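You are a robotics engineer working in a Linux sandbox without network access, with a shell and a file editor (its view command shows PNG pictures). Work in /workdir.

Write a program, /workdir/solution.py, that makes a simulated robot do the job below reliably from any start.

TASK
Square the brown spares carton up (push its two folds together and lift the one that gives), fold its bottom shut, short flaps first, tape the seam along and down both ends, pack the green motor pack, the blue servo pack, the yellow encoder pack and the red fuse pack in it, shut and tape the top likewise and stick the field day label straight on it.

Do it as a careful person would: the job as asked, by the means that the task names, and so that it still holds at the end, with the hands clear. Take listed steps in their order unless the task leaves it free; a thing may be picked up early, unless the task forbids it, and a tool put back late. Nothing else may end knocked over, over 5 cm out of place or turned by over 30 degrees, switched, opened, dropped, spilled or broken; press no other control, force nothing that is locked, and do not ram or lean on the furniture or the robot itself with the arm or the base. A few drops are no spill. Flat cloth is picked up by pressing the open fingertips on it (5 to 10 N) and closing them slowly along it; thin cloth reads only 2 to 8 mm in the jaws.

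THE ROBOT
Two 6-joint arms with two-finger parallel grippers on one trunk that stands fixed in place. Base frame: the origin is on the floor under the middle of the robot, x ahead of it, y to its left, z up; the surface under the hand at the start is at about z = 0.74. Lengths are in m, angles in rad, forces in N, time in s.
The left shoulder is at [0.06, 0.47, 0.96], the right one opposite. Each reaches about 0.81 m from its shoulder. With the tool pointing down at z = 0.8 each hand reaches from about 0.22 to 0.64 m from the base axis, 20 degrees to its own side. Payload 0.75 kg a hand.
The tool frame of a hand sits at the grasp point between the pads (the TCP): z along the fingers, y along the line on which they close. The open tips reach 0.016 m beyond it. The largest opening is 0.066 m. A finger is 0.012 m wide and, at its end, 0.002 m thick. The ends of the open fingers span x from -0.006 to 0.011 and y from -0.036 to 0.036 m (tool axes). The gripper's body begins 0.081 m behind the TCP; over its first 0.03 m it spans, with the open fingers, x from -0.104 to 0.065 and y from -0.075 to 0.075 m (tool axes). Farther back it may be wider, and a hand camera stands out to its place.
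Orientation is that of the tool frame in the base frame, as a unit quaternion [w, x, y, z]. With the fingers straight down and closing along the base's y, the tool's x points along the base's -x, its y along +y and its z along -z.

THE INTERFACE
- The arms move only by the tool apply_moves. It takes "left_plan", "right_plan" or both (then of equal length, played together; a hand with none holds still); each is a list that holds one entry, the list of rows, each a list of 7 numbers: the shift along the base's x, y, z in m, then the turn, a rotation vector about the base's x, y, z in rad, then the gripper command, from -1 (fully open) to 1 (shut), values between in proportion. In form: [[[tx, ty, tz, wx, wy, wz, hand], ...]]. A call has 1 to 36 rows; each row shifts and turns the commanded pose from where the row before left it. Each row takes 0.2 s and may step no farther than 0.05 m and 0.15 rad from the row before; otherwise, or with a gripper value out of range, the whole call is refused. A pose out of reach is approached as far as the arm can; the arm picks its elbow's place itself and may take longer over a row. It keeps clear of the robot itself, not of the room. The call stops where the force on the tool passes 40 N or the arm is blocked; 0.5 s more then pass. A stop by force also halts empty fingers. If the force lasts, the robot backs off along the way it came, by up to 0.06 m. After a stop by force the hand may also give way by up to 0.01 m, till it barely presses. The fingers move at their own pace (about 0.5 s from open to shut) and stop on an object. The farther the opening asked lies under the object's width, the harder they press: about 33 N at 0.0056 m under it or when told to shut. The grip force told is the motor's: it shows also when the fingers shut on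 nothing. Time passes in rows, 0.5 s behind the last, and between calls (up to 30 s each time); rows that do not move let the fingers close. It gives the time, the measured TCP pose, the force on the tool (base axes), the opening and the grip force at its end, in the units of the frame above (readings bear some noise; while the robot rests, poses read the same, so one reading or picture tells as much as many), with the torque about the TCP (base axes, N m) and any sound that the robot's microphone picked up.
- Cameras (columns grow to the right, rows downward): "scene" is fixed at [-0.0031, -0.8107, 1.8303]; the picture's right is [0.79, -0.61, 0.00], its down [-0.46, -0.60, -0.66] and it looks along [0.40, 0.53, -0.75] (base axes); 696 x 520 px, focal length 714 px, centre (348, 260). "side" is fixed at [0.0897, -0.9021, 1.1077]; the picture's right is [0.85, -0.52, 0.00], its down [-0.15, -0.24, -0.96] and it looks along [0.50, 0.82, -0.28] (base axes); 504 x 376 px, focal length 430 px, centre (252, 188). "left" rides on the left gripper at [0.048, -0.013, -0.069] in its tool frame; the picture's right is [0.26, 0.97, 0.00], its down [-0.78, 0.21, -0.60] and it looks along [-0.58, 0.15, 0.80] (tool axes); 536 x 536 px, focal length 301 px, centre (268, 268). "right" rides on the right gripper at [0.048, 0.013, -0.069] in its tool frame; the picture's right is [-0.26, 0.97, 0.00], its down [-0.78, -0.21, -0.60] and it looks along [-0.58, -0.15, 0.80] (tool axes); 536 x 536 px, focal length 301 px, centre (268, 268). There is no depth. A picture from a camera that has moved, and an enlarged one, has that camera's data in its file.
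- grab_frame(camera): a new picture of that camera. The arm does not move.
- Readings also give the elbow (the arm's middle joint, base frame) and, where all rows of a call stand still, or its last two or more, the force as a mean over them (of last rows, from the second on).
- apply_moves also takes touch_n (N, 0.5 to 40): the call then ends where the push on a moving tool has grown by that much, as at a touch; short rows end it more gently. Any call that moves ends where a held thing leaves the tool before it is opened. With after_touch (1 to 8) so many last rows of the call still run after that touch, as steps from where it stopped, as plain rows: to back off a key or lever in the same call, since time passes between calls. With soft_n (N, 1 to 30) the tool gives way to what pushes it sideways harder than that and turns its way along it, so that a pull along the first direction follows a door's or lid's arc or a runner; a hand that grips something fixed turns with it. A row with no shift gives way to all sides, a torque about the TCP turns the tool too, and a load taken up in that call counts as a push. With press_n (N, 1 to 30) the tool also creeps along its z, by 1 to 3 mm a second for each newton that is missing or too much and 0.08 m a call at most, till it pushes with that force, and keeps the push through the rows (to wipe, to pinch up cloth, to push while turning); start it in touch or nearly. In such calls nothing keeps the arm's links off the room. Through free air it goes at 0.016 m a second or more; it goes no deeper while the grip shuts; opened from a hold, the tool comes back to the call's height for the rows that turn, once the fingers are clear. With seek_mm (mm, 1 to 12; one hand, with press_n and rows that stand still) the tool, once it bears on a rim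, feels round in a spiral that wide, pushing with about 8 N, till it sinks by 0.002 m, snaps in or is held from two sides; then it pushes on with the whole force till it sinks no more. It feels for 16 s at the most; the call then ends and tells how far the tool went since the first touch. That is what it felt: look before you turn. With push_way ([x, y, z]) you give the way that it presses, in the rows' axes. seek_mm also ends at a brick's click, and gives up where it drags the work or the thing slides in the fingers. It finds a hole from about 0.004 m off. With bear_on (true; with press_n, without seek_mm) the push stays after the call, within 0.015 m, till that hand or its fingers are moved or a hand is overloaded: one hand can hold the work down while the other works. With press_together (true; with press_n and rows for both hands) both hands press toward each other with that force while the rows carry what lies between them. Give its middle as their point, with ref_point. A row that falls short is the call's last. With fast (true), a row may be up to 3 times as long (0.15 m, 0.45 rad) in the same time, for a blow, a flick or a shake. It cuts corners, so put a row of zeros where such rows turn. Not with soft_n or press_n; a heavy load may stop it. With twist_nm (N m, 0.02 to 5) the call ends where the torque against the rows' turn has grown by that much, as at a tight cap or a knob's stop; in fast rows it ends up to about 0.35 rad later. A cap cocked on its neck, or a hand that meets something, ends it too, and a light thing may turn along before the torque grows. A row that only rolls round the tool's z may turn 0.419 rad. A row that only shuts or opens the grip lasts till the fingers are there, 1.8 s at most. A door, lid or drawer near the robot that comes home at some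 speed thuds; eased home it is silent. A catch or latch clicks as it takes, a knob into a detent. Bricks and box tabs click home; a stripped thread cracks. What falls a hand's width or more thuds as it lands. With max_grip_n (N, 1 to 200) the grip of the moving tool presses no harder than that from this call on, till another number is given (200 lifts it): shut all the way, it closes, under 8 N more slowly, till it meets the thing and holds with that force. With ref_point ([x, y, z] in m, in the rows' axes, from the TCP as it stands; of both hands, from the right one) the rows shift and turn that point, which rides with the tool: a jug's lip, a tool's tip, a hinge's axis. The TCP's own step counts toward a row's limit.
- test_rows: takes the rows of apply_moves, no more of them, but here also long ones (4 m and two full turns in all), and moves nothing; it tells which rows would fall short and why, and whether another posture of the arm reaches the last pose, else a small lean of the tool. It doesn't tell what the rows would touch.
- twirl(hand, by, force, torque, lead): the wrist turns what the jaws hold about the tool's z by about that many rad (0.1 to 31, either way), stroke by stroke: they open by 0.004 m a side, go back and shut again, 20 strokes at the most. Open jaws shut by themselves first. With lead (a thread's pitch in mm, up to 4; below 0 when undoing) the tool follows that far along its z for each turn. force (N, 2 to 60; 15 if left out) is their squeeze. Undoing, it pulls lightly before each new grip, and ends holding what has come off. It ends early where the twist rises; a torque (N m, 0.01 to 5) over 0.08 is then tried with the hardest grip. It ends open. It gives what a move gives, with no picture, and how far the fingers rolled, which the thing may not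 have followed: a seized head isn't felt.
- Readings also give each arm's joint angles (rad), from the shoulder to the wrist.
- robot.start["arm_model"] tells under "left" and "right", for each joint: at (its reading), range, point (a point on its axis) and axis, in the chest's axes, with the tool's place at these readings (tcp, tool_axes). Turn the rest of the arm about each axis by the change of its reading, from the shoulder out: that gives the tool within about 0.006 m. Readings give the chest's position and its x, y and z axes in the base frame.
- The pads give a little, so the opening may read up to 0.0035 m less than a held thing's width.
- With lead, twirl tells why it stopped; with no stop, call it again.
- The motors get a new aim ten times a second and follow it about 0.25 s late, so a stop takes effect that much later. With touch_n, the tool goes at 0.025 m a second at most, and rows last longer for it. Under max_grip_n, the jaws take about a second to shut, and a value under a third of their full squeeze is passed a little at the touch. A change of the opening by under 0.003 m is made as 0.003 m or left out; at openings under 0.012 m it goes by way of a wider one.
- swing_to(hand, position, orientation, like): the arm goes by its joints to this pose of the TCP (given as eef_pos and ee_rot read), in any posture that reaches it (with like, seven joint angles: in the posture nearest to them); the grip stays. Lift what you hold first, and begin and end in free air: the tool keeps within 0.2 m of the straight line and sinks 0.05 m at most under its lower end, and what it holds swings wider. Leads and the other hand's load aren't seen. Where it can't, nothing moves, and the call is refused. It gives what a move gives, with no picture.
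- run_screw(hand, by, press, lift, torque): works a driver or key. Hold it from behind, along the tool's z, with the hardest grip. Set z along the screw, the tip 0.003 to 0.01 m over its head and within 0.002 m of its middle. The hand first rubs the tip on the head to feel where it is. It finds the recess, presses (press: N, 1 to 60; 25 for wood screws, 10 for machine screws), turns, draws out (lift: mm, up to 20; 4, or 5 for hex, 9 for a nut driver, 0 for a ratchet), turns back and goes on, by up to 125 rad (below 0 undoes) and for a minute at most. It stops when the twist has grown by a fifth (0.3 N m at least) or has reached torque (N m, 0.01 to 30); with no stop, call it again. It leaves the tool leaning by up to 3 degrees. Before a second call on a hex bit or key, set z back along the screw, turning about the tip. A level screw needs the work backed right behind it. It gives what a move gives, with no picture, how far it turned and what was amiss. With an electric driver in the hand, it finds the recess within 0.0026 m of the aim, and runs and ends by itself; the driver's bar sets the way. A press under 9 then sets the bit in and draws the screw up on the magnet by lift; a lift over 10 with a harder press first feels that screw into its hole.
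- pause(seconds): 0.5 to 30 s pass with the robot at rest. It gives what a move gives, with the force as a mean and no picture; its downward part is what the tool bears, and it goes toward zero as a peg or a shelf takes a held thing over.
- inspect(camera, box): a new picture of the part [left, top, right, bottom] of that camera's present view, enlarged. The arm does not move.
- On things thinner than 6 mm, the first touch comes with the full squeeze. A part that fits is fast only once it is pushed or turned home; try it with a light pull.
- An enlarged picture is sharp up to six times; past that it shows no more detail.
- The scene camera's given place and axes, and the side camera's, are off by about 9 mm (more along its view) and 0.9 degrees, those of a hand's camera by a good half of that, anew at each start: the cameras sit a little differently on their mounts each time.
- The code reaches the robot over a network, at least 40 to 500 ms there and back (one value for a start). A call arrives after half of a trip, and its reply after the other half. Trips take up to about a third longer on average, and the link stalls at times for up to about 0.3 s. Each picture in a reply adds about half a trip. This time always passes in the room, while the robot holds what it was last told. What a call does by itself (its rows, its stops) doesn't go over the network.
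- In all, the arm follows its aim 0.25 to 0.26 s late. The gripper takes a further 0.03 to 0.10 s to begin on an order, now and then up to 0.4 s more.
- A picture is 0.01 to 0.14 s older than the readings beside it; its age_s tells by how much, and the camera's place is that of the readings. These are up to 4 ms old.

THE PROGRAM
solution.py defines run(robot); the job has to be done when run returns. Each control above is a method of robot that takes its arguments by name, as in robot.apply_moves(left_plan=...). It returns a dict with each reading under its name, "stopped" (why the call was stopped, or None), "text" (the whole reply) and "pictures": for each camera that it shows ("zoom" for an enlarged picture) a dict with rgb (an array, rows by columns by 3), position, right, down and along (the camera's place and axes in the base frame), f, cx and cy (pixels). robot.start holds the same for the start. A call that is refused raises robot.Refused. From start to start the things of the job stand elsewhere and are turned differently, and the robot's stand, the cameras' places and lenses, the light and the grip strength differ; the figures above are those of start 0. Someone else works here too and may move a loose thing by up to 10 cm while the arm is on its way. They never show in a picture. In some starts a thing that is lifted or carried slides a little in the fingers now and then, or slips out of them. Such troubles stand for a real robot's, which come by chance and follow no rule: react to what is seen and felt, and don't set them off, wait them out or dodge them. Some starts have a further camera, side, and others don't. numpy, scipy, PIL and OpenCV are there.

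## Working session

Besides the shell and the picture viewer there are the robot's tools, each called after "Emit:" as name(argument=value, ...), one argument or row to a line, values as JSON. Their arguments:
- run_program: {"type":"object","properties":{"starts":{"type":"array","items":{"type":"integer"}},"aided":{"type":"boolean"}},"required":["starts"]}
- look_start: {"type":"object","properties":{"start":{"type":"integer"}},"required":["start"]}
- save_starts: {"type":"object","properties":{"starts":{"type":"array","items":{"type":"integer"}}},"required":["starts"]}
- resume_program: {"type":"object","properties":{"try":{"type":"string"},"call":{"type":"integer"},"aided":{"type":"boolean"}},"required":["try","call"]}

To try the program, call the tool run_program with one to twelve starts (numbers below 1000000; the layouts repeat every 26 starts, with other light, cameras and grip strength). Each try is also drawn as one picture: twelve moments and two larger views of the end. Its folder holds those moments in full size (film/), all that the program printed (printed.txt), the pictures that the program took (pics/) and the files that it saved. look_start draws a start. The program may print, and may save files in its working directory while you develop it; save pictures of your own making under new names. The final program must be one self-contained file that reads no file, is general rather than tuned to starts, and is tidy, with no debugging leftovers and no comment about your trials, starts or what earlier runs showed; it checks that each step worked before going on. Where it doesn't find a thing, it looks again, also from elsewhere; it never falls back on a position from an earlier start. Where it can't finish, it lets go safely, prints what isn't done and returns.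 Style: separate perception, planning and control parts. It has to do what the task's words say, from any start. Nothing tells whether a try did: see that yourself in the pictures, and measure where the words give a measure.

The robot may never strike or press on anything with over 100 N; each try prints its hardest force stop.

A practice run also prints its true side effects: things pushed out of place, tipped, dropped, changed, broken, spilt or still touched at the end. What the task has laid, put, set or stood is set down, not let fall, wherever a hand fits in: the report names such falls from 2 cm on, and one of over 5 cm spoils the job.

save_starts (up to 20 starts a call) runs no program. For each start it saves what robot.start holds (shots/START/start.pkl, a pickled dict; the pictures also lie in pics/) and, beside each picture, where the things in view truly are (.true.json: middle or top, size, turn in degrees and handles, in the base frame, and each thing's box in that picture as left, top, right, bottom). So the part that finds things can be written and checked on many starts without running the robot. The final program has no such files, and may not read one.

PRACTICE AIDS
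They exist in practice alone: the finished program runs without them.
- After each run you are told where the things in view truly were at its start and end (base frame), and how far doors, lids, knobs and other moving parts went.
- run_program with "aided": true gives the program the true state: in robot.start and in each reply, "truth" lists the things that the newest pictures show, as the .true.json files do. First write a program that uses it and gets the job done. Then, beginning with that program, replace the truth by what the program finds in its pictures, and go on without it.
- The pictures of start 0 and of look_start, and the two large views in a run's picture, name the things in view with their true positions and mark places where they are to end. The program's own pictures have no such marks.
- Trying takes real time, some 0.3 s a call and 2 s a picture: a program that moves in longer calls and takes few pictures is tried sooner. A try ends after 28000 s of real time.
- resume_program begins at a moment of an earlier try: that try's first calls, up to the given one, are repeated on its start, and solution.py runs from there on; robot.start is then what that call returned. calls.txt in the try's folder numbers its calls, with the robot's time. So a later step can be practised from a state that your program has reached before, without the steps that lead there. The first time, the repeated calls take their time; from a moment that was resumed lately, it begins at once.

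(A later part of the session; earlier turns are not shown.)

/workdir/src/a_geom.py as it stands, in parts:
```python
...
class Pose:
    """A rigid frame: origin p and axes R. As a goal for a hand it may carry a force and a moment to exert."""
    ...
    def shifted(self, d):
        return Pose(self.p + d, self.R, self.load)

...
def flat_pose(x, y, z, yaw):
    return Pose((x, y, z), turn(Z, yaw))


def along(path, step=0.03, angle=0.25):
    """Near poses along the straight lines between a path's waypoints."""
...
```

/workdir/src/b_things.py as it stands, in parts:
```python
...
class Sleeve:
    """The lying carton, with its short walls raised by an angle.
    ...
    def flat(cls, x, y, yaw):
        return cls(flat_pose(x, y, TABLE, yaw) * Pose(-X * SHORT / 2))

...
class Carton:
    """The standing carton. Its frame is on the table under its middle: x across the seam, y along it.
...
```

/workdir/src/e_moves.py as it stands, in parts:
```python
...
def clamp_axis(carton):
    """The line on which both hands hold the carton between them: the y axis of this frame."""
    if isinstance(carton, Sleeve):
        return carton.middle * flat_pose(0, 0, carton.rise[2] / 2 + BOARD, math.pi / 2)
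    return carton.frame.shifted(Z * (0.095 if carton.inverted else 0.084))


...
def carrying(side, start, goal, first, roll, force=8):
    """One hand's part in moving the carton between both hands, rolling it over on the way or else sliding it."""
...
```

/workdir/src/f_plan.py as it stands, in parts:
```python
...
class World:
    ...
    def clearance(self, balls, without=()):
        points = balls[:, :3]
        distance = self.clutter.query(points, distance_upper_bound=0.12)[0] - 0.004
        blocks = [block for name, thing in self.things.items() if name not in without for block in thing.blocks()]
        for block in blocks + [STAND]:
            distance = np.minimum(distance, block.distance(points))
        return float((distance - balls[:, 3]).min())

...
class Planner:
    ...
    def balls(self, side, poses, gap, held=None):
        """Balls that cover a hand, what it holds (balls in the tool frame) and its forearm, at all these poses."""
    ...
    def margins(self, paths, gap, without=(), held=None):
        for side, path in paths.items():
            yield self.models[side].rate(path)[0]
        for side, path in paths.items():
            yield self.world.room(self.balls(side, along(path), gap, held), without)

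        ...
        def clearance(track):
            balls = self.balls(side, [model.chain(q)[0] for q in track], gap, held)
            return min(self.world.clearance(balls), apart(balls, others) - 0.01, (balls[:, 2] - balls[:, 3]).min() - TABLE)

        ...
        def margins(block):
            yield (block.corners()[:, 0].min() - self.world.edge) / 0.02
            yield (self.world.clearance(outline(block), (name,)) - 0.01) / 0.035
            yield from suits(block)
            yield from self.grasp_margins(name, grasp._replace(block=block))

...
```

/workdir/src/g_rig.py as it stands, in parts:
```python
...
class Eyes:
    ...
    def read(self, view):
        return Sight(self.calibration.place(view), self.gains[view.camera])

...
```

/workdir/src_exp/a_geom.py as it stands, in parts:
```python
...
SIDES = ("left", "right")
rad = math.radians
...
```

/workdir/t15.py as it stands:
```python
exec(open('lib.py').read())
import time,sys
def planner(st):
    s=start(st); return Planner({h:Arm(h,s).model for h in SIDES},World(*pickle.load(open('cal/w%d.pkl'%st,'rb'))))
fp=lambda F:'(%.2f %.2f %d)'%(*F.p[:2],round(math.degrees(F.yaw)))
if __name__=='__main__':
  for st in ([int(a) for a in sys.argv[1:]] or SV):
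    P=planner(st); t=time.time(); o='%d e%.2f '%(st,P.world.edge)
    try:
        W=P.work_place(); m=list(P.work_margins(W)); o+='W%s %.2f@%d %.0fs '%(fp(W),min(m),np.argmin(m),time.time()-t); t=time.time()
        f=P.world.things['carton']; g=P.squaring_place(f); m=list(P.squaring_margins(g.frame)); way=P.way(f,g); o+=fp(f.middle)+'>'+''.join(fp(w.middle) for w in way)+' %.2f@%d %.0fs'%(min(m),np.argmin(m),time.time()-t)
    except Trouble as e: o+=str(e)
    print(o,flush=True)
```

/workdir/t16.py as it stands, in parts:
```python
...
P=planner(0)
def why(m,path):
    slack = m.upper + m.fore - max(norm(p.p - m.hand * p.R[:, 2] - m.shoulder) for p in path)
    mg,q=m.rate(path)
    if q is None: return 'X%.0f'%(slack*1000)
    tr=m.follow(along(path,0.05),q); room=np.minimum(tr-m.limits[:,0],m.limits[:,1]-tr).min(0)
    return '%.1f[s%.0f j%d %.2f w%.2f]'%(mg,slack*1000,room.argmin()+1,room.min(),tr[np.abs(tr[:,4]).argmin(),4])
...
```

```bash
cd /workdir; for f in exp/e22.py exp/e28.py exp/h30.py exp/e30.py exp/e31.py exp/e32.py exp/e33.py exp/e34.py exp/e36.py exp/e37.py exp/e38.py; do echo "#### $f"; cat $f; done | cut -c1-240
```

```text
#### exp/e22.py
def run(robot):
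    tap,rig=begin(robot,'028:129'); tip=vec(0.0025,0,0.016)
    B=box(tap); ex,ey=B.R[:,0],B.R[:,1]; sg={'left':1,'right':-1}; H=0.173
    def st(tag):
        tap.grab_frame(camera='scene'); show(rig,tag); print('   ',flaps(tap,'bottom'),tap.truth['carton inside']['top'],tap.truth['carton inside']['yaw'],tap.truth['carton left wall']['now'],tap.n)
    def short(s,th,r=0.036,dz=0,F=0):
        t=rad(th); k=sg[s]; tilt=rad(33 if k>0 else 28)
        R=axes_zx(-k*ey*math.sin(tilt)-Z*math.cos(tilt),k*ey*math.cos(tilt)-Z*math.sin(tilt))
        return at(R,tip,B((0,k*(0.112-r*math.sin(t)+0.006*math.cos(t)),H+r*math.cos(t)+0.004*math.sin(t)+dz))).pushing(F*(-k*ey*math.cos(t)-Z*math.sin(t)))
    rig.go({s:short(s,55) for s in SIDES},jaws={s:0.02 for s in SIDES}); st('at')
    for top,hold in ((125,10),(150,3),(150,15)):
        rig.go({s:[short(s,t,F=8*min(1,(t-55)/50)) for t in np.linspace(55,top,6)[1:]] for s in SIDES},speed=0.04); st(str(top))
        rig.pause(hold); snap(tap,'short','side',B((0,0,0.22)),0.4)
        rig.go({s:[short(s,100),short(s,55)] for s in SIDES},speed=0.08); st('free')
    rig.pause(10); st('10s')
#### exp/e28.py
def run(robot):
    tap,rig=begin(robot,'043:181'); sg={'left':1,'right':-1}; H=0.177; B=box(tap); dry=robot.start.get('dry')
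    def st(tag):
        tap.grab_frame(camera='scene'); print(tag,flaps(tap,'bottom'),tap.truth['carton inside']['top'],tap.truth['carton inside']['yaw'],rig['left'].q.round(2),rig['right'].q.round(2),tap.n)
    def clamp(s,B,out,dz=0,F=0):
        e=B.R[:,1]*sg[s]; return at(lean(bearing(e),rad(80)),TIP,B((0,0,0.135+dz))+e*(0.1135+out)).pushing(-e*F)
    B2=flat_pose(0.43,-0.19,0.74,rad(30))
    rig.go({s:clamp(s,B,0.03,0.14) for s in SIDES})
    rig.swing({s:[clamp(s,B,0.03,0.14),clamp(s,B,0),clamp(s,B2,0),clamp(s,B2,0.03,0.14)] for s in SIDES}); st('over')
    rig.go({s:clamp(s,B,0.02) for s in SIDES})
    rig.go({s:[clamp(s,B,0.003),clamp(s,B,0,0,7)] for s in SIDES},speed=0.05)
    rig.go({s:[clamp(s,B,0,0.02,7),clamp(s,B2,0,0.02,7),clamp(s,B2,0,-0.002,7)] for s in SIDES},speed=0.06,spin=0.3); st('moved')
    rig.go({s:[clamp(s,B2,0.02),clamp(s,B2,0.03,0.14)] for s in SIDES},speed=0.1); st('off')
    B=B2 if dry else box(tap); t=B.R[:,1]
    P=lambda z: at(lean(bearing(t)-rad(15),rad(55)),TIP,B((0,0.04,H+z)))
    rig.set_jaws({'left':0.066}); rig.swing({'left':[P(0.12),P(0)]})
    rig.go({'left':P(0.05)}); rig.go({'left':P(0.006).pushing(-Z*15)},speed=0.05); st('hold')
    a=rig['right']; G=flat_pose(0.544,-0.566,0.769,rad(10)); g=grasp(31,-0.037)
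    rig.swing({'right':(G*g).shifted(Z*0.15)}); rig.set_jaws({'right':0.05}); rig.go({'right':(G*g).shifted(Z*0.04)}); rig.settle(['right'])
    rig.go({'right':G*g},speed=0.05); rig.set_jaws({'right':0})
    rig.go({'right':(G*g).shifted(Z*0.2)},speed=0.1); gunstate(tap,g,'up')
    rig.swing({'right':[gun(B((0,s,h)),al,t)*g for s,h,al in ((-0.17,0.14,60),(-0.12,0.2,60),(0,0.19,60),(0.125,0.19,30),(0.128,0.13,30))]},spin=0.4); gunstate(tap,g); st('gun')
    snap(tap,'upright','scene',B((0,-0.1,0.2)),0.7); print(tap.n)
#### exp/h30.py
def run(robot):
    tap,rig=begin(robot,'045:210'); a=rig['right']; B=box(tap); t=B.R[:,1]; TOP=0.179; END=0.1135; r=0.012
    g=(grasp(31,-0.037).inv()*Pose((0.005,-0.002,0.001),turn(Y,rad(6)))).inv()
    def P(s,h,al=85,F=(0,0,0)):
        p=B((0,s,TOP+h)); G=gun(p,al,t); return (G*g).pushing(Z*4.5,G((0.025,0.005,0))).pushing(np.array(F,float),p)
    def heard(): return [l.split('heard: ')[1].split(';')[0] for l in open('log.txt').readlines()[-4:] if 'heard' in l]
    def st(tag,pic=True):
        G=a.pose*g.inv(); r=B.inv()(G(ROLLER)); print(tag,'s %.0f h %.0f lat %.0f al %.1f roll %.1f'%(r[1]*1000,(r[2]-TOP)*1000,r[0]*1000,math.degrees(math.atan2(-G.R[2,0],-G.R[:,0]@t)),math.degrees(G.R[2,2])),end=' '); gunstate(tap,g)
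        if pic: snap(tap,tag,'scene',G(ROLLER)+Z*0.03,0.4)
        print('   ',heard(),a.q.round(2),tap.truth['carton inside']['top'],tap.truth['carton inside']['yaw'])
#### exp/e30.py
def run(robot):
    tap,rig=begin(robot,'045:210'); a=rig['right']; B=box(tap); t=B.R[:,1]; TOP=0.179; END=0.1135; r=0.012
    g=(grasp(31,-0.037).inv()*Pose((0.005,-0.002,0.001),turn(Y,rad(6)))).inv()
    def P(s,h,al=85,F=(0,0,0)):
        p=B((0,s,TOP+h)); G=gun(p,al,t); return (G*g).pushing(Z*4.5,G((0.025,0.005,0))).pushing(np.array(F,float),p)
    def heard(): return [l.split('heard: ')[1].split(';')[0] for l in open('log.txt').readlines()[-4:] if 'heard' in l]
    def st(tag,pic=True):
        G=a.pose*g.inv(); r=B.inv()(G(ROLLER)); print(tag,'s %.0f h %.0f lat %.0f al %.1f roll %.1f'%(r[1]*1000,(r[2]-TOP)*1000,r[0]*1000,math.degrees(math.atan2(-G.R[2,0],-G.R[:,0]@t)),math.degrees(G.R[2,2])),end=' '); gunstate(tap,g)
        if pic: snap(tap,tag,'scene',G(ROLLER)+Z*0.03,0.4)
        print('   ',heard(),a.q.round(2),tap.truth['carton inside']['top'],tap.truth['carton inside']['yaw'])
    A=60
    rig.go({'right':P(-END-r-0.015,-0.055,A)},speed=0.06); rig.settle(['right']); st('off',False)
    rig.go({'right':[P(-END-r,-0.055,A),P(-END-r,-0.055,A,F=t*5)]},speed=0.03)
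    rig.go({'right':[P(-END-r,-0.015,A,F=t*5),P(-END-r,0.0,A,F=t*2+Z*2),P(-END-r+0.004,0.02,A,F=Z*2)]},speed=0.03); st('up',False)
    rig.go({'right':[P(-END+0.015,0.02,A,F=t*1),P(-END+0.018,r,A,F=-Z*8)]},speed=0.03); st('corner',False)
    rig.go({'right':P(-0.05,r,A,F=-Z*8)},speed=0.04); st('top')
    L=lambda z,s=0.05: at(lean(bearing(t)-rad(38),rad(62)),TIP,B((0.058,s,TOP+z)))
    rig.go({'left':rig['left'].aim.slack().shifted(Z*0.03+t*0.01)},speed=0.06)
    rig.go({'left':L(0.035)},jaws={'left':0.0}); rig.go({'left':[L(0.006),L(0.003).pushing(-Z*14)]},speed=0.05); show(rig)
    rig.go({'right':P(0.04,r,45,F=-Z*8)},speed=0.04); st('mid')
    rig.go({'right':P(0.098,r,30,F=-Z*8)},speed=0.04); st('end'); print(tap.n)
#### exp/e31.py
def run(robot):
    tap,rig=begin(robot,'046:231'); a=rig['right']; B=box(tap); t=B.R[:,1]; TOP=0.179; END=0.1135; r=0.012
    g=(grasp(31,-0.037).inv()*Pose((0.005,-0.002,0.001),turn(Y,rad(6)))).inv()
    def P(s,h,al=85,F=(0,0,0)):
        p=B((0,s,TOP+h)); G=gun(p,al,t); return (G*g).pushing(Z*4.5,G((0.025,0.005,0))).pushing(np.array(F,float),p)
    def heard(): return [l.split('heard: ')[1].split(';')[0] for l in open('log.txt').readlines()[-4:] if 'heard' in l]
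    def st(tag,pic=True):
        G=a.pose*g.inv(); r=B.inv()(G(ROLLER)); print(tag,'s %.0f h %.0f lat %.0f al %.1f roll %.1f'%(r[1]*1000,(r[2]-TOP)*1000,r[0]*1000,math.degrees(math.atan2(-G.R[2,0],-G.R[:,0]@t)),math.degrees(G.R[2,2])),end=' '); gunstate(tap,g)
        if pic: snap(tap,tag,'scene',G(ROLLER)+Z*0.03,0.4)
        print('   ',heard(),a.q.round(2),tap.truth['carton inside']['top'],tap.truth['carton inside']['yaw'])
    A=25
    rig.go({'right':[P(0.108,r,A,F=-Z*4),P(END+0.003,r-0.001,A,F=-Z*1),P(END+r+0.008,0.004,A),P(END+r+0.008,-0.008,A)]},speed=0.02); st('round',False)
    rig.settle(['right'],tries=1); st('settled',False)
    rig.go({'right':P(END+r,-0.008,A,F=-t*4)},speed=0.02); st('in',False)
    rig.go({'right':P(END+r,-0.05,A,F=-t*4)},speed=0.02); st('50')
    for al in (35,45,55):
        rig.go({'right':P(END+r,-0.05-(al-25)*0.0002,al,F=-t*3)},speed=0.02,spin=0.2); st('al%d'%al,False)
    rig.go({'right':P(END+r+0.01,-0.065,55)},speed=0.02); st('pull',False)
    rig.go({'right':P(END+r+0.025,-0.05,55)},speed=0.03); st('away')
    save(tap,'l',cview(tap,'left').rgb); print(tap.n)
#### exp/e32.py
def run(robot):
    tap,rig=begin(robot,'048:252'); a=rig['right']; B=box(tap); t=B.R[:,1]; TOP=0.179; END=0.1135; r=0.012
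    g=(grasp(31,-0.037).inv()*Pose((0.005,-0.002,0.001),turn(Y,rad(6)))).inv()
    def P(s,h,al=85,F=(0,0,0)):
        p=B((0,s,TOP+h)); G=gun(p,al,t); return (G*g).pushing(Z*4.5,G((0.025,0.005,0))).pushing(np.array(F,float),p)
    def heard(): return [l.split('heard: ')[1].split(';')[0] for l in open('log.txt').readlines()[-4:] if 'heard' in l]
    def st(tag,pic=True):
        G=a.pose*g.inv(); r=B.inv()(G(ROLLER)); print(tag,'s %.0f h %.0f lat %.0f al %.1f roll %.1f'%(r[1]*1000,(r[2]-TOP)*1000,r[0]*1000,math.degrees(math.atan2(-G.R[2,0],-G.R[:,0]@t)),math.degrees(G.R[2,2])),end=' '); gunstate(tap,g)
        if pic: snap(tap,tag,'scene',G(ROLLER)+Z*0.03,0.4)
        print('   ',heard(),a.q.round(2),tap.truth['carton inside']['top'],tap.truth['carton inside']['yaw'])
    rig.go({'right':[P(END+0.04,0.03,55),P(0.05,0.07,60),P(-0.15,0.05,60)]},speed=0.12)
    rig.go({'left':rig['left'].aim.slack().shifted(Z*0.05+t*0.03)},speed=0.06)
    G=flat_pose(0.544,-0.566,0.769,rad(10)); W=lambda dz,k=1: (G*g).shifted(Z*dz).pushing(Z*4.5*k,G((0.025,0.005,dz)))
    rig.swing({'right':[W(0.2),W(0)]},spin=0.4); rig.go({'right':W(0.025)}); rig.settle(['right']); gunstate(tap,g,'over')
    rig.go({'right':[W(0),W(-0.002,0)]},speed=0.03); gunstate(tap,g,'down'); rig.set_jaws({'right':0.055}); rig.go({'right':[W(0.03,0).shifted(-G.R[:,0]*0.015),W(0.22,0)]},speed=0.1); gunstate(tap,g,'off'); print(tap.truth['red tape gun'])
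    V=at(lean(bearing(t),rad(50)),TIP,B((0,END+0.10,TOP+0.02)))
    rig.set_jaws({'left':0.066}); rig.swing({'left':V.shifted(Z*0.03)}); save(tap,'far',cview(tap,'left').rgb); print(tap.n)
    B=box(tap); c0=B((0,0,0.115)); c1=vec(0.43,-0.17,0.74+0.0055+0.173-0.115); best=[]
    for r0 in (-180,-90,0,90):
        for roll in (180,-180):
            for y1 in (15,30):
                print(r0,roll,y1,[round(rig[s].model.rate([fork(s,c0+Z*0.15,B.yaw,rad(r0),0.03)]+carry_path(s,c0,B.yaw,c1,rad(y1),rad(r0),rad(roll),0.91,7)+[fork(s,c1+Z*0.15,rad(y1),rad(r0+roll),0.03)])[0],1) for s in SIDES],end='; ')
#### exp/e33.py
def run(robot):
    tap,rig=begin(robot,'049:268'); B=box(tap); dry=robot.start.get('dry')
    def st(tag):
        tap.grab_frame(camera='scene'); T=tap.truth['carton inside']; print(tag,flaps(tap,'top'),T['top'],T['yaw'],T.get('tilt'),rig['left'].q.round(2),rig['right'].q.round(2),tap.n)
    c0=B((0,0,0.095)); c1=vec(0.43,-0.19,0.74+0.179-0.095); best=None
    for y1 in (10,20,30):
      for roll in (180,-180):
        opts={s:max((round(rig[s].model.rate([fork(s,c0+Z*0.15,B.yaw,rad(r0),0.03)]+carry_path(s,c0,B.yaw,c1,rad(y1),rad(r0),rad(roll),0.89,7)+[fork(s,c1+Z*0.15,rad(y1),rad(r0+roll),0.03)])[0],1),r0) for r0 in (-20,0,20,160,180,200)) for s 
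        print(y1,roll,opts); m=min(o[0] for o in opts.values())
        if best is None or m>best[0]: best=m,y1,roll,{s:rad(o[1]) for s,o in opts.items()}
    m,y1,roll,r0=best; y1=rad(y1); roll=rad(roll)
    P={s:[fork(s,c0+Z*0.17,B.yaw,r0[s],0.04),fork(s,c0,B.yaw,r0[s],0.025)]+carry_path(s,c0,B.yaw,c1-Z*0.002,y1,r0[s],roll,0.89,7) for s in SIDES}
    rig.set_jaws({s:0.045 for s in SIDES}); rig.go({s:rig[s].aim.shifted(Z*max(0,1.05-rig[s].aim.p[2])) for s in SIDES})
    rig.swing(P); st('over')
    rig.go({s:P[s][1] for s in SIDES}); rig.settle(SIDES)
    rig.go({s:[fork(s,c0,B.yaw,r0[s],0.003),P[s][2]] for s in SIDES},speed=0.05); snap(tap,'clamp','scene',c0,0.8)
    rig.go({s:P[s][3:8] for s in SIDES},speed=0.06,spin=0.4); st('half'); snap(tap,'half','scene',c0,0.8)
    rig.go({s:P[s][8:-1] for s in SIDES},speed=0.06,spin=0.4); st('turned'); snap(tap,'turned','scene',c0,0.8)
    rig.go({s:P[s][-1] for s in SIDES},speed=0.04); st('down')
    rig.go({s:[fork(s,c1,y1,r0[s]+roll,0.025),fork(s,c1+Z*0.17,y1,r0[s]+roll,0.04)] for s in SIDES},speed=0.1); st('off'); snap(tap,'off','scene',c0,0.8)
    for k,t in tap.truth.items():
        if k.startswith('carton'): print(k,{a:b for a,b in t.items() if a in('centre','pivot','now','axis','top','yaw','tilt')})
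#### exp/e34.py
def run(robot):
    tap,rig=begin(robot,'050:287'); dry=robot.start.get('dry'); B=bst(tap,'start'); W=flat_pose(0.425,-0.18,0.74,rad(30))
    dcarry(rig,B,W); B=bst(tap,'moved'); B=W if dry else B
    ex,ey=B.R[:,0],B.R[:,1]; H=0.103
    def out(s,th,r=0.056,dz=0,F=0,da=0):
        t=rad(th); k=SG[s]; R=lean(bearing(ey*SG[s]),rad(45 if s=='left' else 25))
        return at(R,TIP,B((k*(0.077+r*math.sin(t)-0.005*math.cos(t)-da),0.07,H+r*math.cos(t)+0.002*math.sin(t)+dz))).pushing(F*(k*ex*math.cos(t)-Z*math.sin(t)))
    arc=lambda s,a,b: [out(s,t,F=6*min(1,t/53)) for t in np.linspace(a,b,5)[1:]]
    rig.go({s:rig[s].aim.shifted(Z*0.05) for s in SIDES},jaws={s:0 for s in SIDES})
    print([rig[s].model.rate([out(s,0,dz=0.06,da=0.015)]+arc(s,0,105))[0] for s in SIDES])
    rig.swing({s:[out(s,0,dz=0.06,da=0.015)]+arc(s,0,105) for s in SIDES}); show(rig); print([rig[s].q for s in SIDES])
    rig.go({s:out(s,0,da=0.015) for s in SIDES}); bst(tap,'in'); snap(tap,'in','scene',B((0,0,0.15)),0.6)
    a=0
    for b in (45,80,108):
        rig.go({s:arc(s,a,b) for s in SIDES},speed=0.05); bst(tap,str(b)); a=b
    snap(tap,'out','scene',B((0,0,0.15)),0.6); show(rig)
    rig.go({s:[out(s,70),out(s,40),out(s,40,dz=0.08)] for s in SIDES},speed=0.08); bst(tap,'free'); snap(tap,'free','scene',B((0,0,0.15)),0.6)
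    home={'left':at(lean(rad(150),rad(15)),TIP,(0.36,0.27,0.93)),'right':at(lean(rad(-150),rad(15)),TIP,(0.33,-0.3,1.0))}
    rig.go({'right':home['right'].turned(turn(Z,rad(40)))}); rig.go({'left':home['left']})
    B=W if dry else bst(tap,'b'); t=B.R[:,1]
    for n,a,s,z,off,tilt in (('green motor pack',0.029,0,0.007,0.005,0),('yellow encoder pack',-0.029,0.025,0.007,0.012,0),('red fuse pack',0.029,0,0.047,0.005,0)):
        tap.grab_frame(camera='scene'); Hs=flat_pose(0.37,0.035,0.74+SIZE[n][2]/2,rad(210))
        dpick(rig,'left',n,ppose(tap,n),pgrip(n)); dplace(rig,'left',n,Hs,pgrip(n)); rig.go({'left':home['left']}); tap.grab_frame(camera='scene'); print(tap.truth[n]['centre'],tap.truth[n]['yaw'])
        g=pgrip(n,off,rad(8)); dpick(rig,'right',n,Hs if dry else ppose(tap,n),g,0.2); B=W if dry else bst(tap,'up')
        x=0 if z>0.02 else rad(10)*np.sign(a); P=Pose(B((a,s,z+SIZE[n][2]/2+abs(x)*SIZE[n][1]/2)),B.R@turn(Y,-x)@turn(Z,rad(-90)))
        G=P*g; print('lean',B.R.T@-G.R[:,2])
        dplace(rig,'right',n,P,g,0.2,back=0); bst(tap,'put'); rig.go({'right':home['right'].turned(turn(Z,rad(40)))}); snap(tap,n[:3],'scene',B((0,0,0.1)),0.45); print(B.inv()(ppose(tap,n).p),tap.truth[n]['yaw'],n in tap.fresh)
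    print(tap.n)
#### exp/e36.py
def run(robot):
    tap,rig=begin(robot,'051:385'); dry=robot.start.get('dry'); B=flat_pose(0.41,-0.189,0.74,rad(26)).shifted(SH)
    home={'left':at(lean(rad(150),rad(15)),TIP,(0.36,0.27,0.93)),'right':at(lean(rad(-150),rad(15)),TIP,(0.33,-0.3,1.0)).turned(turn(Z,rad(40)))}
    tap.truth['blue servo pack']=dict(centre=[0.478,0.376,0.757],yaw=-173)
    for n,a,s,z,off,yaw in (('blue servo pack',-0.029,-0.04,0.007,-0.016,-90),('red fuse pack',0.029,0,0.047,0,180)):
        Hs=flat_pose(0.37,0.035,0.74+SIZE[n][2]/2,rad(210))
        dpick(rig,'left',n,ppose(tap,n).shifted(SH),pgrip(n)); dplace(rig,'left',n,Hs,pgrip(n)); rig.go({'left':home['left']})
        g=pgrip(n,off,rad(8)); dpick(rig,'right',n,Hs,g,0.2)
        x=0 if z>0.02 else rad(10)*np.sign(a); P=Pose(B((a,s,z+SIZE[n][2]/2+abs(x)*SIZE[n][1]/2)),B.R@turn(Y,-x)@turn(Z,rad(yaw)))
        dplace(rig,'right',n,P,g,0.2,back=0); bst(tap,'put'); print(B.inv()(ppose(tap,n).p+SH),tap.truth[n]['yaw'],n in tap.fresh)
    rig.go({'right':home['right']}); snap(tap,'packed','scene',B((0,0,0.1)),0.45); H=0.099
    arc=lambda s: [short(B,H,s,t,r=0.036+0.02*max(0,1-t/40),F=8*min(1,max(t,0)/53)) for t in np.linspace(-15,150,12)]
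    rig.set_jaws({s:0.02 for s in SIDES}); rig.swing({s:[short(B,H,s,-20,0.056,0.08)]+arc(s) for s in SIDES})
    rig.go({s:arc(s)[0] for s in SIDES}); rig.go({s:arc(s)[1:] for s in SIDES},speed=0.04); rig.pause(10); bst(tap,'150'); show(rig)
    rig.go({s:[short(B,H,s,100),short(B,H,s,55),short(B,H,s,55,dz=0.05)] for s in SIDES},speed=0.08); B2=bst(tap,'free'); H=0.103
    arc=lambda s,a,b: [long(B,H,s,t,F=6*min(1,max(0,(t+50)/80))) for t in np.linspace(a,b,5)[1:]]
    rig.set_jaws({s:0 for s in SIDES}); rig.swing({s:[long(B,H,s,-65,dz=0.06,da=0.012)]+arc(s,-65,90) for s in SIDES})
    rig.go({s:long(B,H,s,-65,da=0.012) for s in SIDES}); a=-65
    for b in (-10,20,45,90):
        rig.go({s:arc(s,a,b) for s in SIDES},speed=0.05); bst(tap,str(b)); show(rig); a=b
        if b==45 and not dry and tap.truth['carton front top flap']['now']<15: return
    rig.pause(8); snap(tap,'long','scene',B((0,0,0.1)),0.5)
    rig.go({s:[long(B,H,s,70),long(B,H,s,30),long(B,H,s,30,dz=0.05)] for s in SIDES},speed=0.08); bst(tap,'free'); snap(tap,'free','scene',B((0,0,0.1)),0.5)
#### exp/e37.py
def run(robot):
    tap,rig=begin(robot,'049:268'); dry=robot.start.get('dry'); a=rig['left']; t=tap.truth['field day label']; print(t,tap.truth.get('label feeder'))
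    L=flat_pose(*t['centre'],rad(t['yaw']+90)).shifted(SH); u=L.R[:,0]
    for k in (1,-1): print(k,a.model.rate([(L*lgrip(20,k)).shifted(-u*0.05+Z*0.1),L*lgrip(20,k)]))
    G=L*lgrip(20,-1); z=G.R[:,2]
    def st(tag,c=None):
        snap(tap,tag,'side',a.pose(vec(0,0,0.04)),0.22); save(tap,tag,cview(tap,'left').rgb); t=tap.truth['field day label']; print(tag,t['centre'],t['yaw'],t.get('tilt'),t['size'],a.gap,tap.last['left_finger_force'],tap.n)
    rig.set_jaws({'left':0.03}); rig.swing({'left':at(lean(rad(150),rad(30)),TIP,(0.42,0.15,1.0))}); rig.swing({'left':[G.shifted(-u*0.05+Z*0.15),G]}); rig.go({'left':G.shifted(-u*0.04)}); rig.settle(['left']); st('near')
    rig.go({'left':G},speed=0.04); rig.settle(['left']); st('at'); rig.set_jaws({'left':0}); st('shut')
    rig.go({'left':G.shifted(-u*0.03+Z*0.015)},speed=0.02); st('pull')
    rig.go({'left':G.shifted(-u*0.08+Z*0.06)},speed=0.03); st('off')
#### exp/e38.py
def run(robot):
    tap,rig=begin(robot,'054:292'); dry=robot.start.get('dry'); a=rig['left']; B=box(tap).shifted(SH); t=B.R[:,1]; TOP=0.179; A=-0.032
    L=B*flat_pose(A,0,TOP,rad(-90)); u=L.R[:,0]
    def H(pitch,h,back=0):
        p=rad(pitch); return at(L.R@axes_zx(vec(math.cos(p),0,-math.sin(p)),-Y),TIP,L((0.0465-math.sqrt(0.075**2-min(h,0.05)**2)-back,0,h)))
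    def st(tag):
        snap(tap,tag,'side',L.p+Z*0.02,0.2); t=tap.truth['field day label']; print(tag,(L.inv()(np.array(t['centre'])+SH)*1000).round(),t['yaw'],t.get('tilt'),t['foot_top_z'],a.q.round(2),tap.n)
    for p in (25,35,45): print(p,a.model.rate([H(p,0.09),H(p,0.003)]))
    rig.go({'left':a.aim.shifted(Z*0.15-X*0.04)}); rig.swing({'left':[H(35,0.09),H(35,0.003)]},spin=0.4); rig.go({'left':H(35,0.055)},speed=0.05); rig.settle(['left']); st('over')
    rig.go({'left':H(35,0.03)},speed=0.03); st('30')
    rig.go({'left':H(35,0.004)},speed=0.03); st('4')
    Rr=lambda x,h,F=0: at(lean(bearing(-t),rad(25)),TIP,L((x,0,h))).pushing(-Z*F)
    rig.set_jaws({'right':0.03}); rig.swing({'right':[Rr(0.03,0.06),Rr(0,0)]}); rig.go({'right':[Rr(0.031,0.015),Rr(0.031,0,8)]},speed=0.04); st('press')
    rig.go({'right':[Rr(0.031,0.012),Rr(0.005,0.012),Rr(0.005,0,8)]},speed=0.04)
    rig.set_jaws({'left':0.008}); st('open'); rig.go({'left':H(35,0.006,0.02)},speed=0.02); st('back'); rig.go({'left':[H(35,0.015,0.05),H(35,0.06,0.09)]},speed=0.04); st('away')
    rig.go({'right':[Rr(0.005,0.015),Rr(-0.033,0.02),Rr(-0.033,0,8),Rr(-0.033,0.02),Rr(0.03,0.1)]},speed=0.04); st('done'); save(tap,'top',cview(tap,'right').rgb)
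```

```bash
cd /workdir; cat t16.py t17.py t18.py; ls runs | tail -30; cat t10.py
```

```text
exec(open('t15.py').read().replace("__name__=='__main__'","0"))
P=planner(0)
def why(m,path):
    slack = m.upper + m.fore - max(norm(p.p - m.hand * p.R[:, 2] - m.shoulder) for p in path)
    mg,q=m.rate(path)
    if q is None: return 'X%.0f'%(slack*1000)
    tr=m.follow(along(path,0.05),q); room=np.minimum(tr-m.limits[:,0],m.limits[:,1]-tr).min(0)
    return '%.1f[s%.0f j%d %.2f w%.2f]'%(mg,slack*1000,room.argmin()+1,room.min(),tr[np.abs(tr[:,4]).argmin(),4])
if __name__=='__main__':
  for W in ((0.41,-0.18,30),(0.41,-0.16,30),(0.45,-0.18,30),(0.38,-0.18,20)):
    print(W)
    for inv in (True,False):
        print('  ',' | '.join(' '.join(s[0]+why(P.models[s],p) for s,p in paths.items()) for paths,_,_ in P.work_moves(Carton(flat_pose(*W[:2],TABLE,rad(W[2])),inv,(0,0,0,0)))))
exec(open('t15.py').read().replace("__name__=='__main__'","0"))
for st in ([int(a) for a in sys.argv[1:]] or SV):
    P=planner(st); T=P.world.things; t=time.time(); o='%d '%st
    try:
        W=P.work_place(); f=T['carton']; g=P.squaring_place(f); tr=P.traffic([f]+P.way(f,g),W)
        for _ in range(8):
            todo=[n for n in PACKS if distance_from(T[n],tr)<0.01]
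            if not todo: break
            n=next((n for n in todo if P.can(P.parking,n,tr)),None)
            if n is None: o+=' STUCK'+str(todo); P.parking(todo[0],tr)
            gr,b=P.parking(n,tr); o+=' %s%s%s>%s t%.0f m%.1f'%(n[0],gr.side[0].upper(),fp(T[n].pose)[:11].replace('0.','.'),fp(b.pose)[:11].replace('0.','.'),math.degrees(math.acos(-gr.grip.R[2,2])),min(P.grasp_margins(n,gr))); T[n]=b
        o+=' |%.0fs '%(time.time()-t); t=time.time(); T['carton']=Carton(W,False,np.radians((0,0,-60,-60)))
        for n in PACKS:
            if P.can(P.grasp,n,'right',T[n],True): o+=' %s direct'%n[0]
            else:
                gr,b=P.handing_over(n,'left'); o+=' %s%s'%(n[0],fp(b.pose).replace('0.','.'))
            del T[n]
        o+=' |%.0fs '%(time.time()-t); t=time.time(); T['carton']=Carton(W,False,np.radians((90,)*4))
        c=P.labelling_place(); o+=' label %s at %s'%(fp(T['feeder'].frame),'W' if c is T['carton'] else fp(c.frame)); T['carton']=c; m,op=P.labelling(); o+=' %.1f %s %s %s %s %.0fs'%(m,*op[:3],op[4],time.time()-t)
    except Trouble as e: o+=' !!'+str(e)
    print(o,flush=True)
exec(open('t15.py').read().replace("__name__=='__main__'","0"))
for st,n in ((8,'blue'),(12,'red')):
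    P=planner(st); T=P.world.things
    for side in SIDES:
        try:
            gr=P.grasp(n,side,T[n]); print(st,side,gr.gap,np.degrees(to_rotvec(gr.grip.R@lean(X,0).T)).round(),list(P.grasp_margins(n,gr)))
        except Trouble as e: print(st,side,e)
P=planner(0); T=P.world.things
for n in PACKS: del T[n]
for W in ((0.42,-0.16,30),(0.40,-0.18,30),(0.37,-0.18,30),(0.45,-0.16,30)):
  W=flat_pose(*W[:2],TABLE,rad(W[2])); o=fp(W)
  for y1 in (0,10,20,30):
    W1=flat_pose(*W.p[:2],TABLE,rad(y1))
    try: m,p=P.carry(clamp_axis(Carton(W,True,(0,)*4)),clamp_axis(Carton(W1,False,(0,)*4)),(180,-180)); o+=' f2 %d:%.2f'%(y1,m)
    except Trouble: o+=' f2 %d:X'%y1
  for S in ((0.40,-0.22,-84),(0.44,-0.14,-74),(0.40,-0.28,-80),(0.4,-0.18,-97),(0.34,-0.22,-85)):
    L=Sleeve(Sleeve.flat(*S[:2],rad(S[2])).frame*Pose(-0.02*X),rad(90))
    try: m,p=P.carry(clamp_axis(L),W.shifted(Z*0.126),(90,)); o+=' f1:%.2f'%(m)
    except Trouble: o+=' f1:X'
  print(o)
038_start25
039_start25
040_start25
041_start25
042_start25
043_start25
044_start25
045_start25
046_start25
047_start25
048_start25
049_start25
050_start25
051_start25
052_start25
053_start25
054_start25
055_start25
056_start0
056_start11
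056_start12
056_start13
056_start17
056_start2
056_start20
056_start24
056_start3
056_start5
056_start8
056_start9
exec(open('lib.py').read())
import time,sys
for st in ([int(a) for a in sys.argv[1:]] or SV):
    S=sights(st); t=time.time()
    T={n:find_pack(S,n) for n in PACKS}; T['carton']=find_flat_carton(S); T['feeder']=find_feeder(S); T['gun']=find_gun(S); edge=table_edge(S)
    P=clutter(S,edge,[b for x in T.values() for b in x.blocks()])
    pickle.dump((edge,T,P),open('cal/w%d.pkl'%st,'wb')); print(st,'%.0f'%(time.time()-t),end='; ',flush=True)
```

View /workdir/start0/pics/000_scene.png

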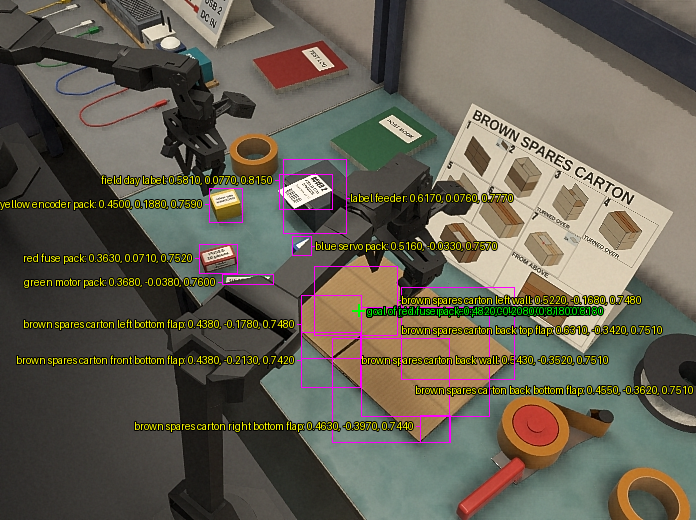

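```bash
cd /workdir; cat > t19.py <<'E'
exec(open('t16.py').read().replace("if __name__=='__main__'","if 0"))
T=P.world.things
for n in PACKS: del T[n]
def rep(start,goal,roll):
    o=''
    for side in SIDES:
        res=[]
        for first in (-40,-20,0,20,40,140,160,180,200,220):
            path=carrying(side,start,goal,first,roll); m=list(P.margins({side:path},0.045,('carton',)))
            b=P.balls(side,along(path),0.045)
            res.append((min(m),first,why(P.models[side],path),'t%.0f'%((b[:,2]-b[:,3]).min()*1000-740),'c%.0f'%(P.world.clearance(b,('carton',))*1000)))
        res.sort(reverse=True); o+=' '+side[0]+' '.join(str(x) for x in res[0][1:])
    return o
for W in ((0.42,-0.16,30),(0.37,-0.18,30),(0.45,-0.16,30)):
  W=flat_pose(*W[:2],TABLE,rad(W[2])); print(fp(W))
  for y1 in (10,30):
    W1=flat_pose(*W.p[:2],TABLE,rad(y1))
    for roll in (180,-180): print('  f2',y1,roll,rep(clamp_axis(Carton(W,True,(0,)*4)),clamp_axis(Carton(W1,False,(0,)*4)),roll))
  for S in ((0.40,-0.22,-84),(0.44,-0.14,-74),(0.40,-0.28,-80),(0.34,-0.22,-85)):
    L=Sleeve(Sleeve.flat(*S[:2],rad(S[2])).frame*Pose(-0.02*X),rad(90))
    print('  f1',S,rep(clamp_axis(L),W.shifted(Z*0.126),90))
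E
python3 t19.py
```

```text
(0.42 -0.16 30)
  f2 10 180  l200 1.1[s154 j6 0.30 w-0.58] t10 c51 r40 -0.2[s41 j2 0.04 w1.62] t4 c15
  f2 10 -180  l160 1.2[s168 j6 0.31 w-0.58] t10 c34 r180 0.3[s57 j2 0.13 w1.52] t8 c39
  f2 30 180  l220 1.5[s191 j2 0.37 w-0.67] t17 c39 r40 -0.3[s41 j2 0.01 w1.81] t4 c41
  f2 30 -180  l160 1.2[s193 j6 0.31 w-0.58] t10 c30 r160 0.3[s61 j2 0.14 w1.77] t10 c42
  f1 (0.4, -0.22, -84)  l-20 1.6[s199 j2 0.41 w-0.69] t23 c55 r40 0.6[s68 j2 0.20 w1.53] t26 c56
  f1 (0.44, -0.14, -74)  l-40 1.9[s200 j2 0.45 w-0.61] t26 c66 r40 0.6[s68 j2 0.20 w1.57] t26 c56
  f1 (0.4, -0.28, -80)  l0 1.4[s165 j2 0.36 w-0.71] t22 c43 r40 0.6[s68 j2 0.20 w1.63] t26 c31
  f1 (0.34, -0.22, -85)  l-20 1.8[s199 j2 0.45 w-0.69] t23 c55 r40 0.6[s68 j2 0.20 w1.50] t26 c56
(0.37 -0.18 30)
  f2 10 180  l200 0.4[s172 j6 0.17 w-0.58] t10 c5 r40 0.1[s90 j5 0.10 w1.61] t4 c39
  f2 10 -180  l40 1.2[s168 j2 0.33 w-0.65] t4 c10 r180 0.6[s105 j5 0.20 w1.51] t8 c43
  f2 30 180  l200 0.4[s198 j6 0.17 w-0.58] t10 c5 r40 0.1[s90 j5 0.10 w1.78] t4 c26
  f2 30 -180  l180 -0.4[s197 j6 -0.01 w-0.56] t8 c2 r180 0.6[s105 j5 0.20 w1.75] t8 c38
  f1 (0.4, -0.22, -84)  l-40 1.5[s201 j2 0.38 w-0.61] t26 c27 r40 0.6[s116 j5 0.20 w1.53] t26 c48
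  f1 (0.44, -0.14, -74)  l-40 1.9[s206 j2 0.45 w-0.61] t26 c27 r40 0.6[s113 j5 0.20 w1.57] t26 c48
  f1 (0.4, -0.28, -80)  l-40 1.3[s171 j2 0.33 w-0.61] t26 c27 r40 0.6[s116 j5 0.20 w1.63] t26 c31
  f1 (0.34, -0.22, -85)  l-40 1.7[s206 j2 0.42 w-0.61] t26 c27 r40 0.6[s116 j5 0.20 w1.50] t26 c48
(0.45 -0.16 30)
  f2 10 180  l200 1.1[s132 j2 0.29 w-0.56] t10 c47 r-40 -0.1[s45 j2 0.06 w1.55] t4 c15
  f2 10 -180  l140 1.1[s149 j2 0.30 w-0.64] t17 c52 r160 -0.2[s37 j2 0.05 w1.52] t10 c28
  f2 30 180  l220 1.3[s175 j2 0.35 w-0.65] t17 c69 r-40 -0.3[s32 j2 0.01 w1.83] t4 c28
  f2 30 -180  l140 1.4[s177 j2 0.35 w-0.64] t17 c48 r160 -0.2[s32 j2 0.04 w1.82] t10 c41
  f1 (0.4, -0.22, -84)  l-20 1.6[s182 j2 0.41 w-0.68] t23 c83 r40 0.1[s39 j2 0.10 w1.53] t26 c56
  f1 (0.44, -0.14, -74)  l-40 1.8[s183 j2 0.45 w-0.60] t26 c88 r40 0.1[s39 j2 0.10 w1.57] t26 c56
  f1 (0.4, -0.28, -80)  l0 1.4[s165 j2 0.36 w-0.71] t22 c71 r40 0.1[s39 j2 0.10 w1.63] t26 c31
  f1 (0.34, -0.22, -85)  l-40 1.7[s183 j2 0.42 w-0.60] t26 c65 r40 0.1[s39 j2 0.10 w1.50] t26 c56
```

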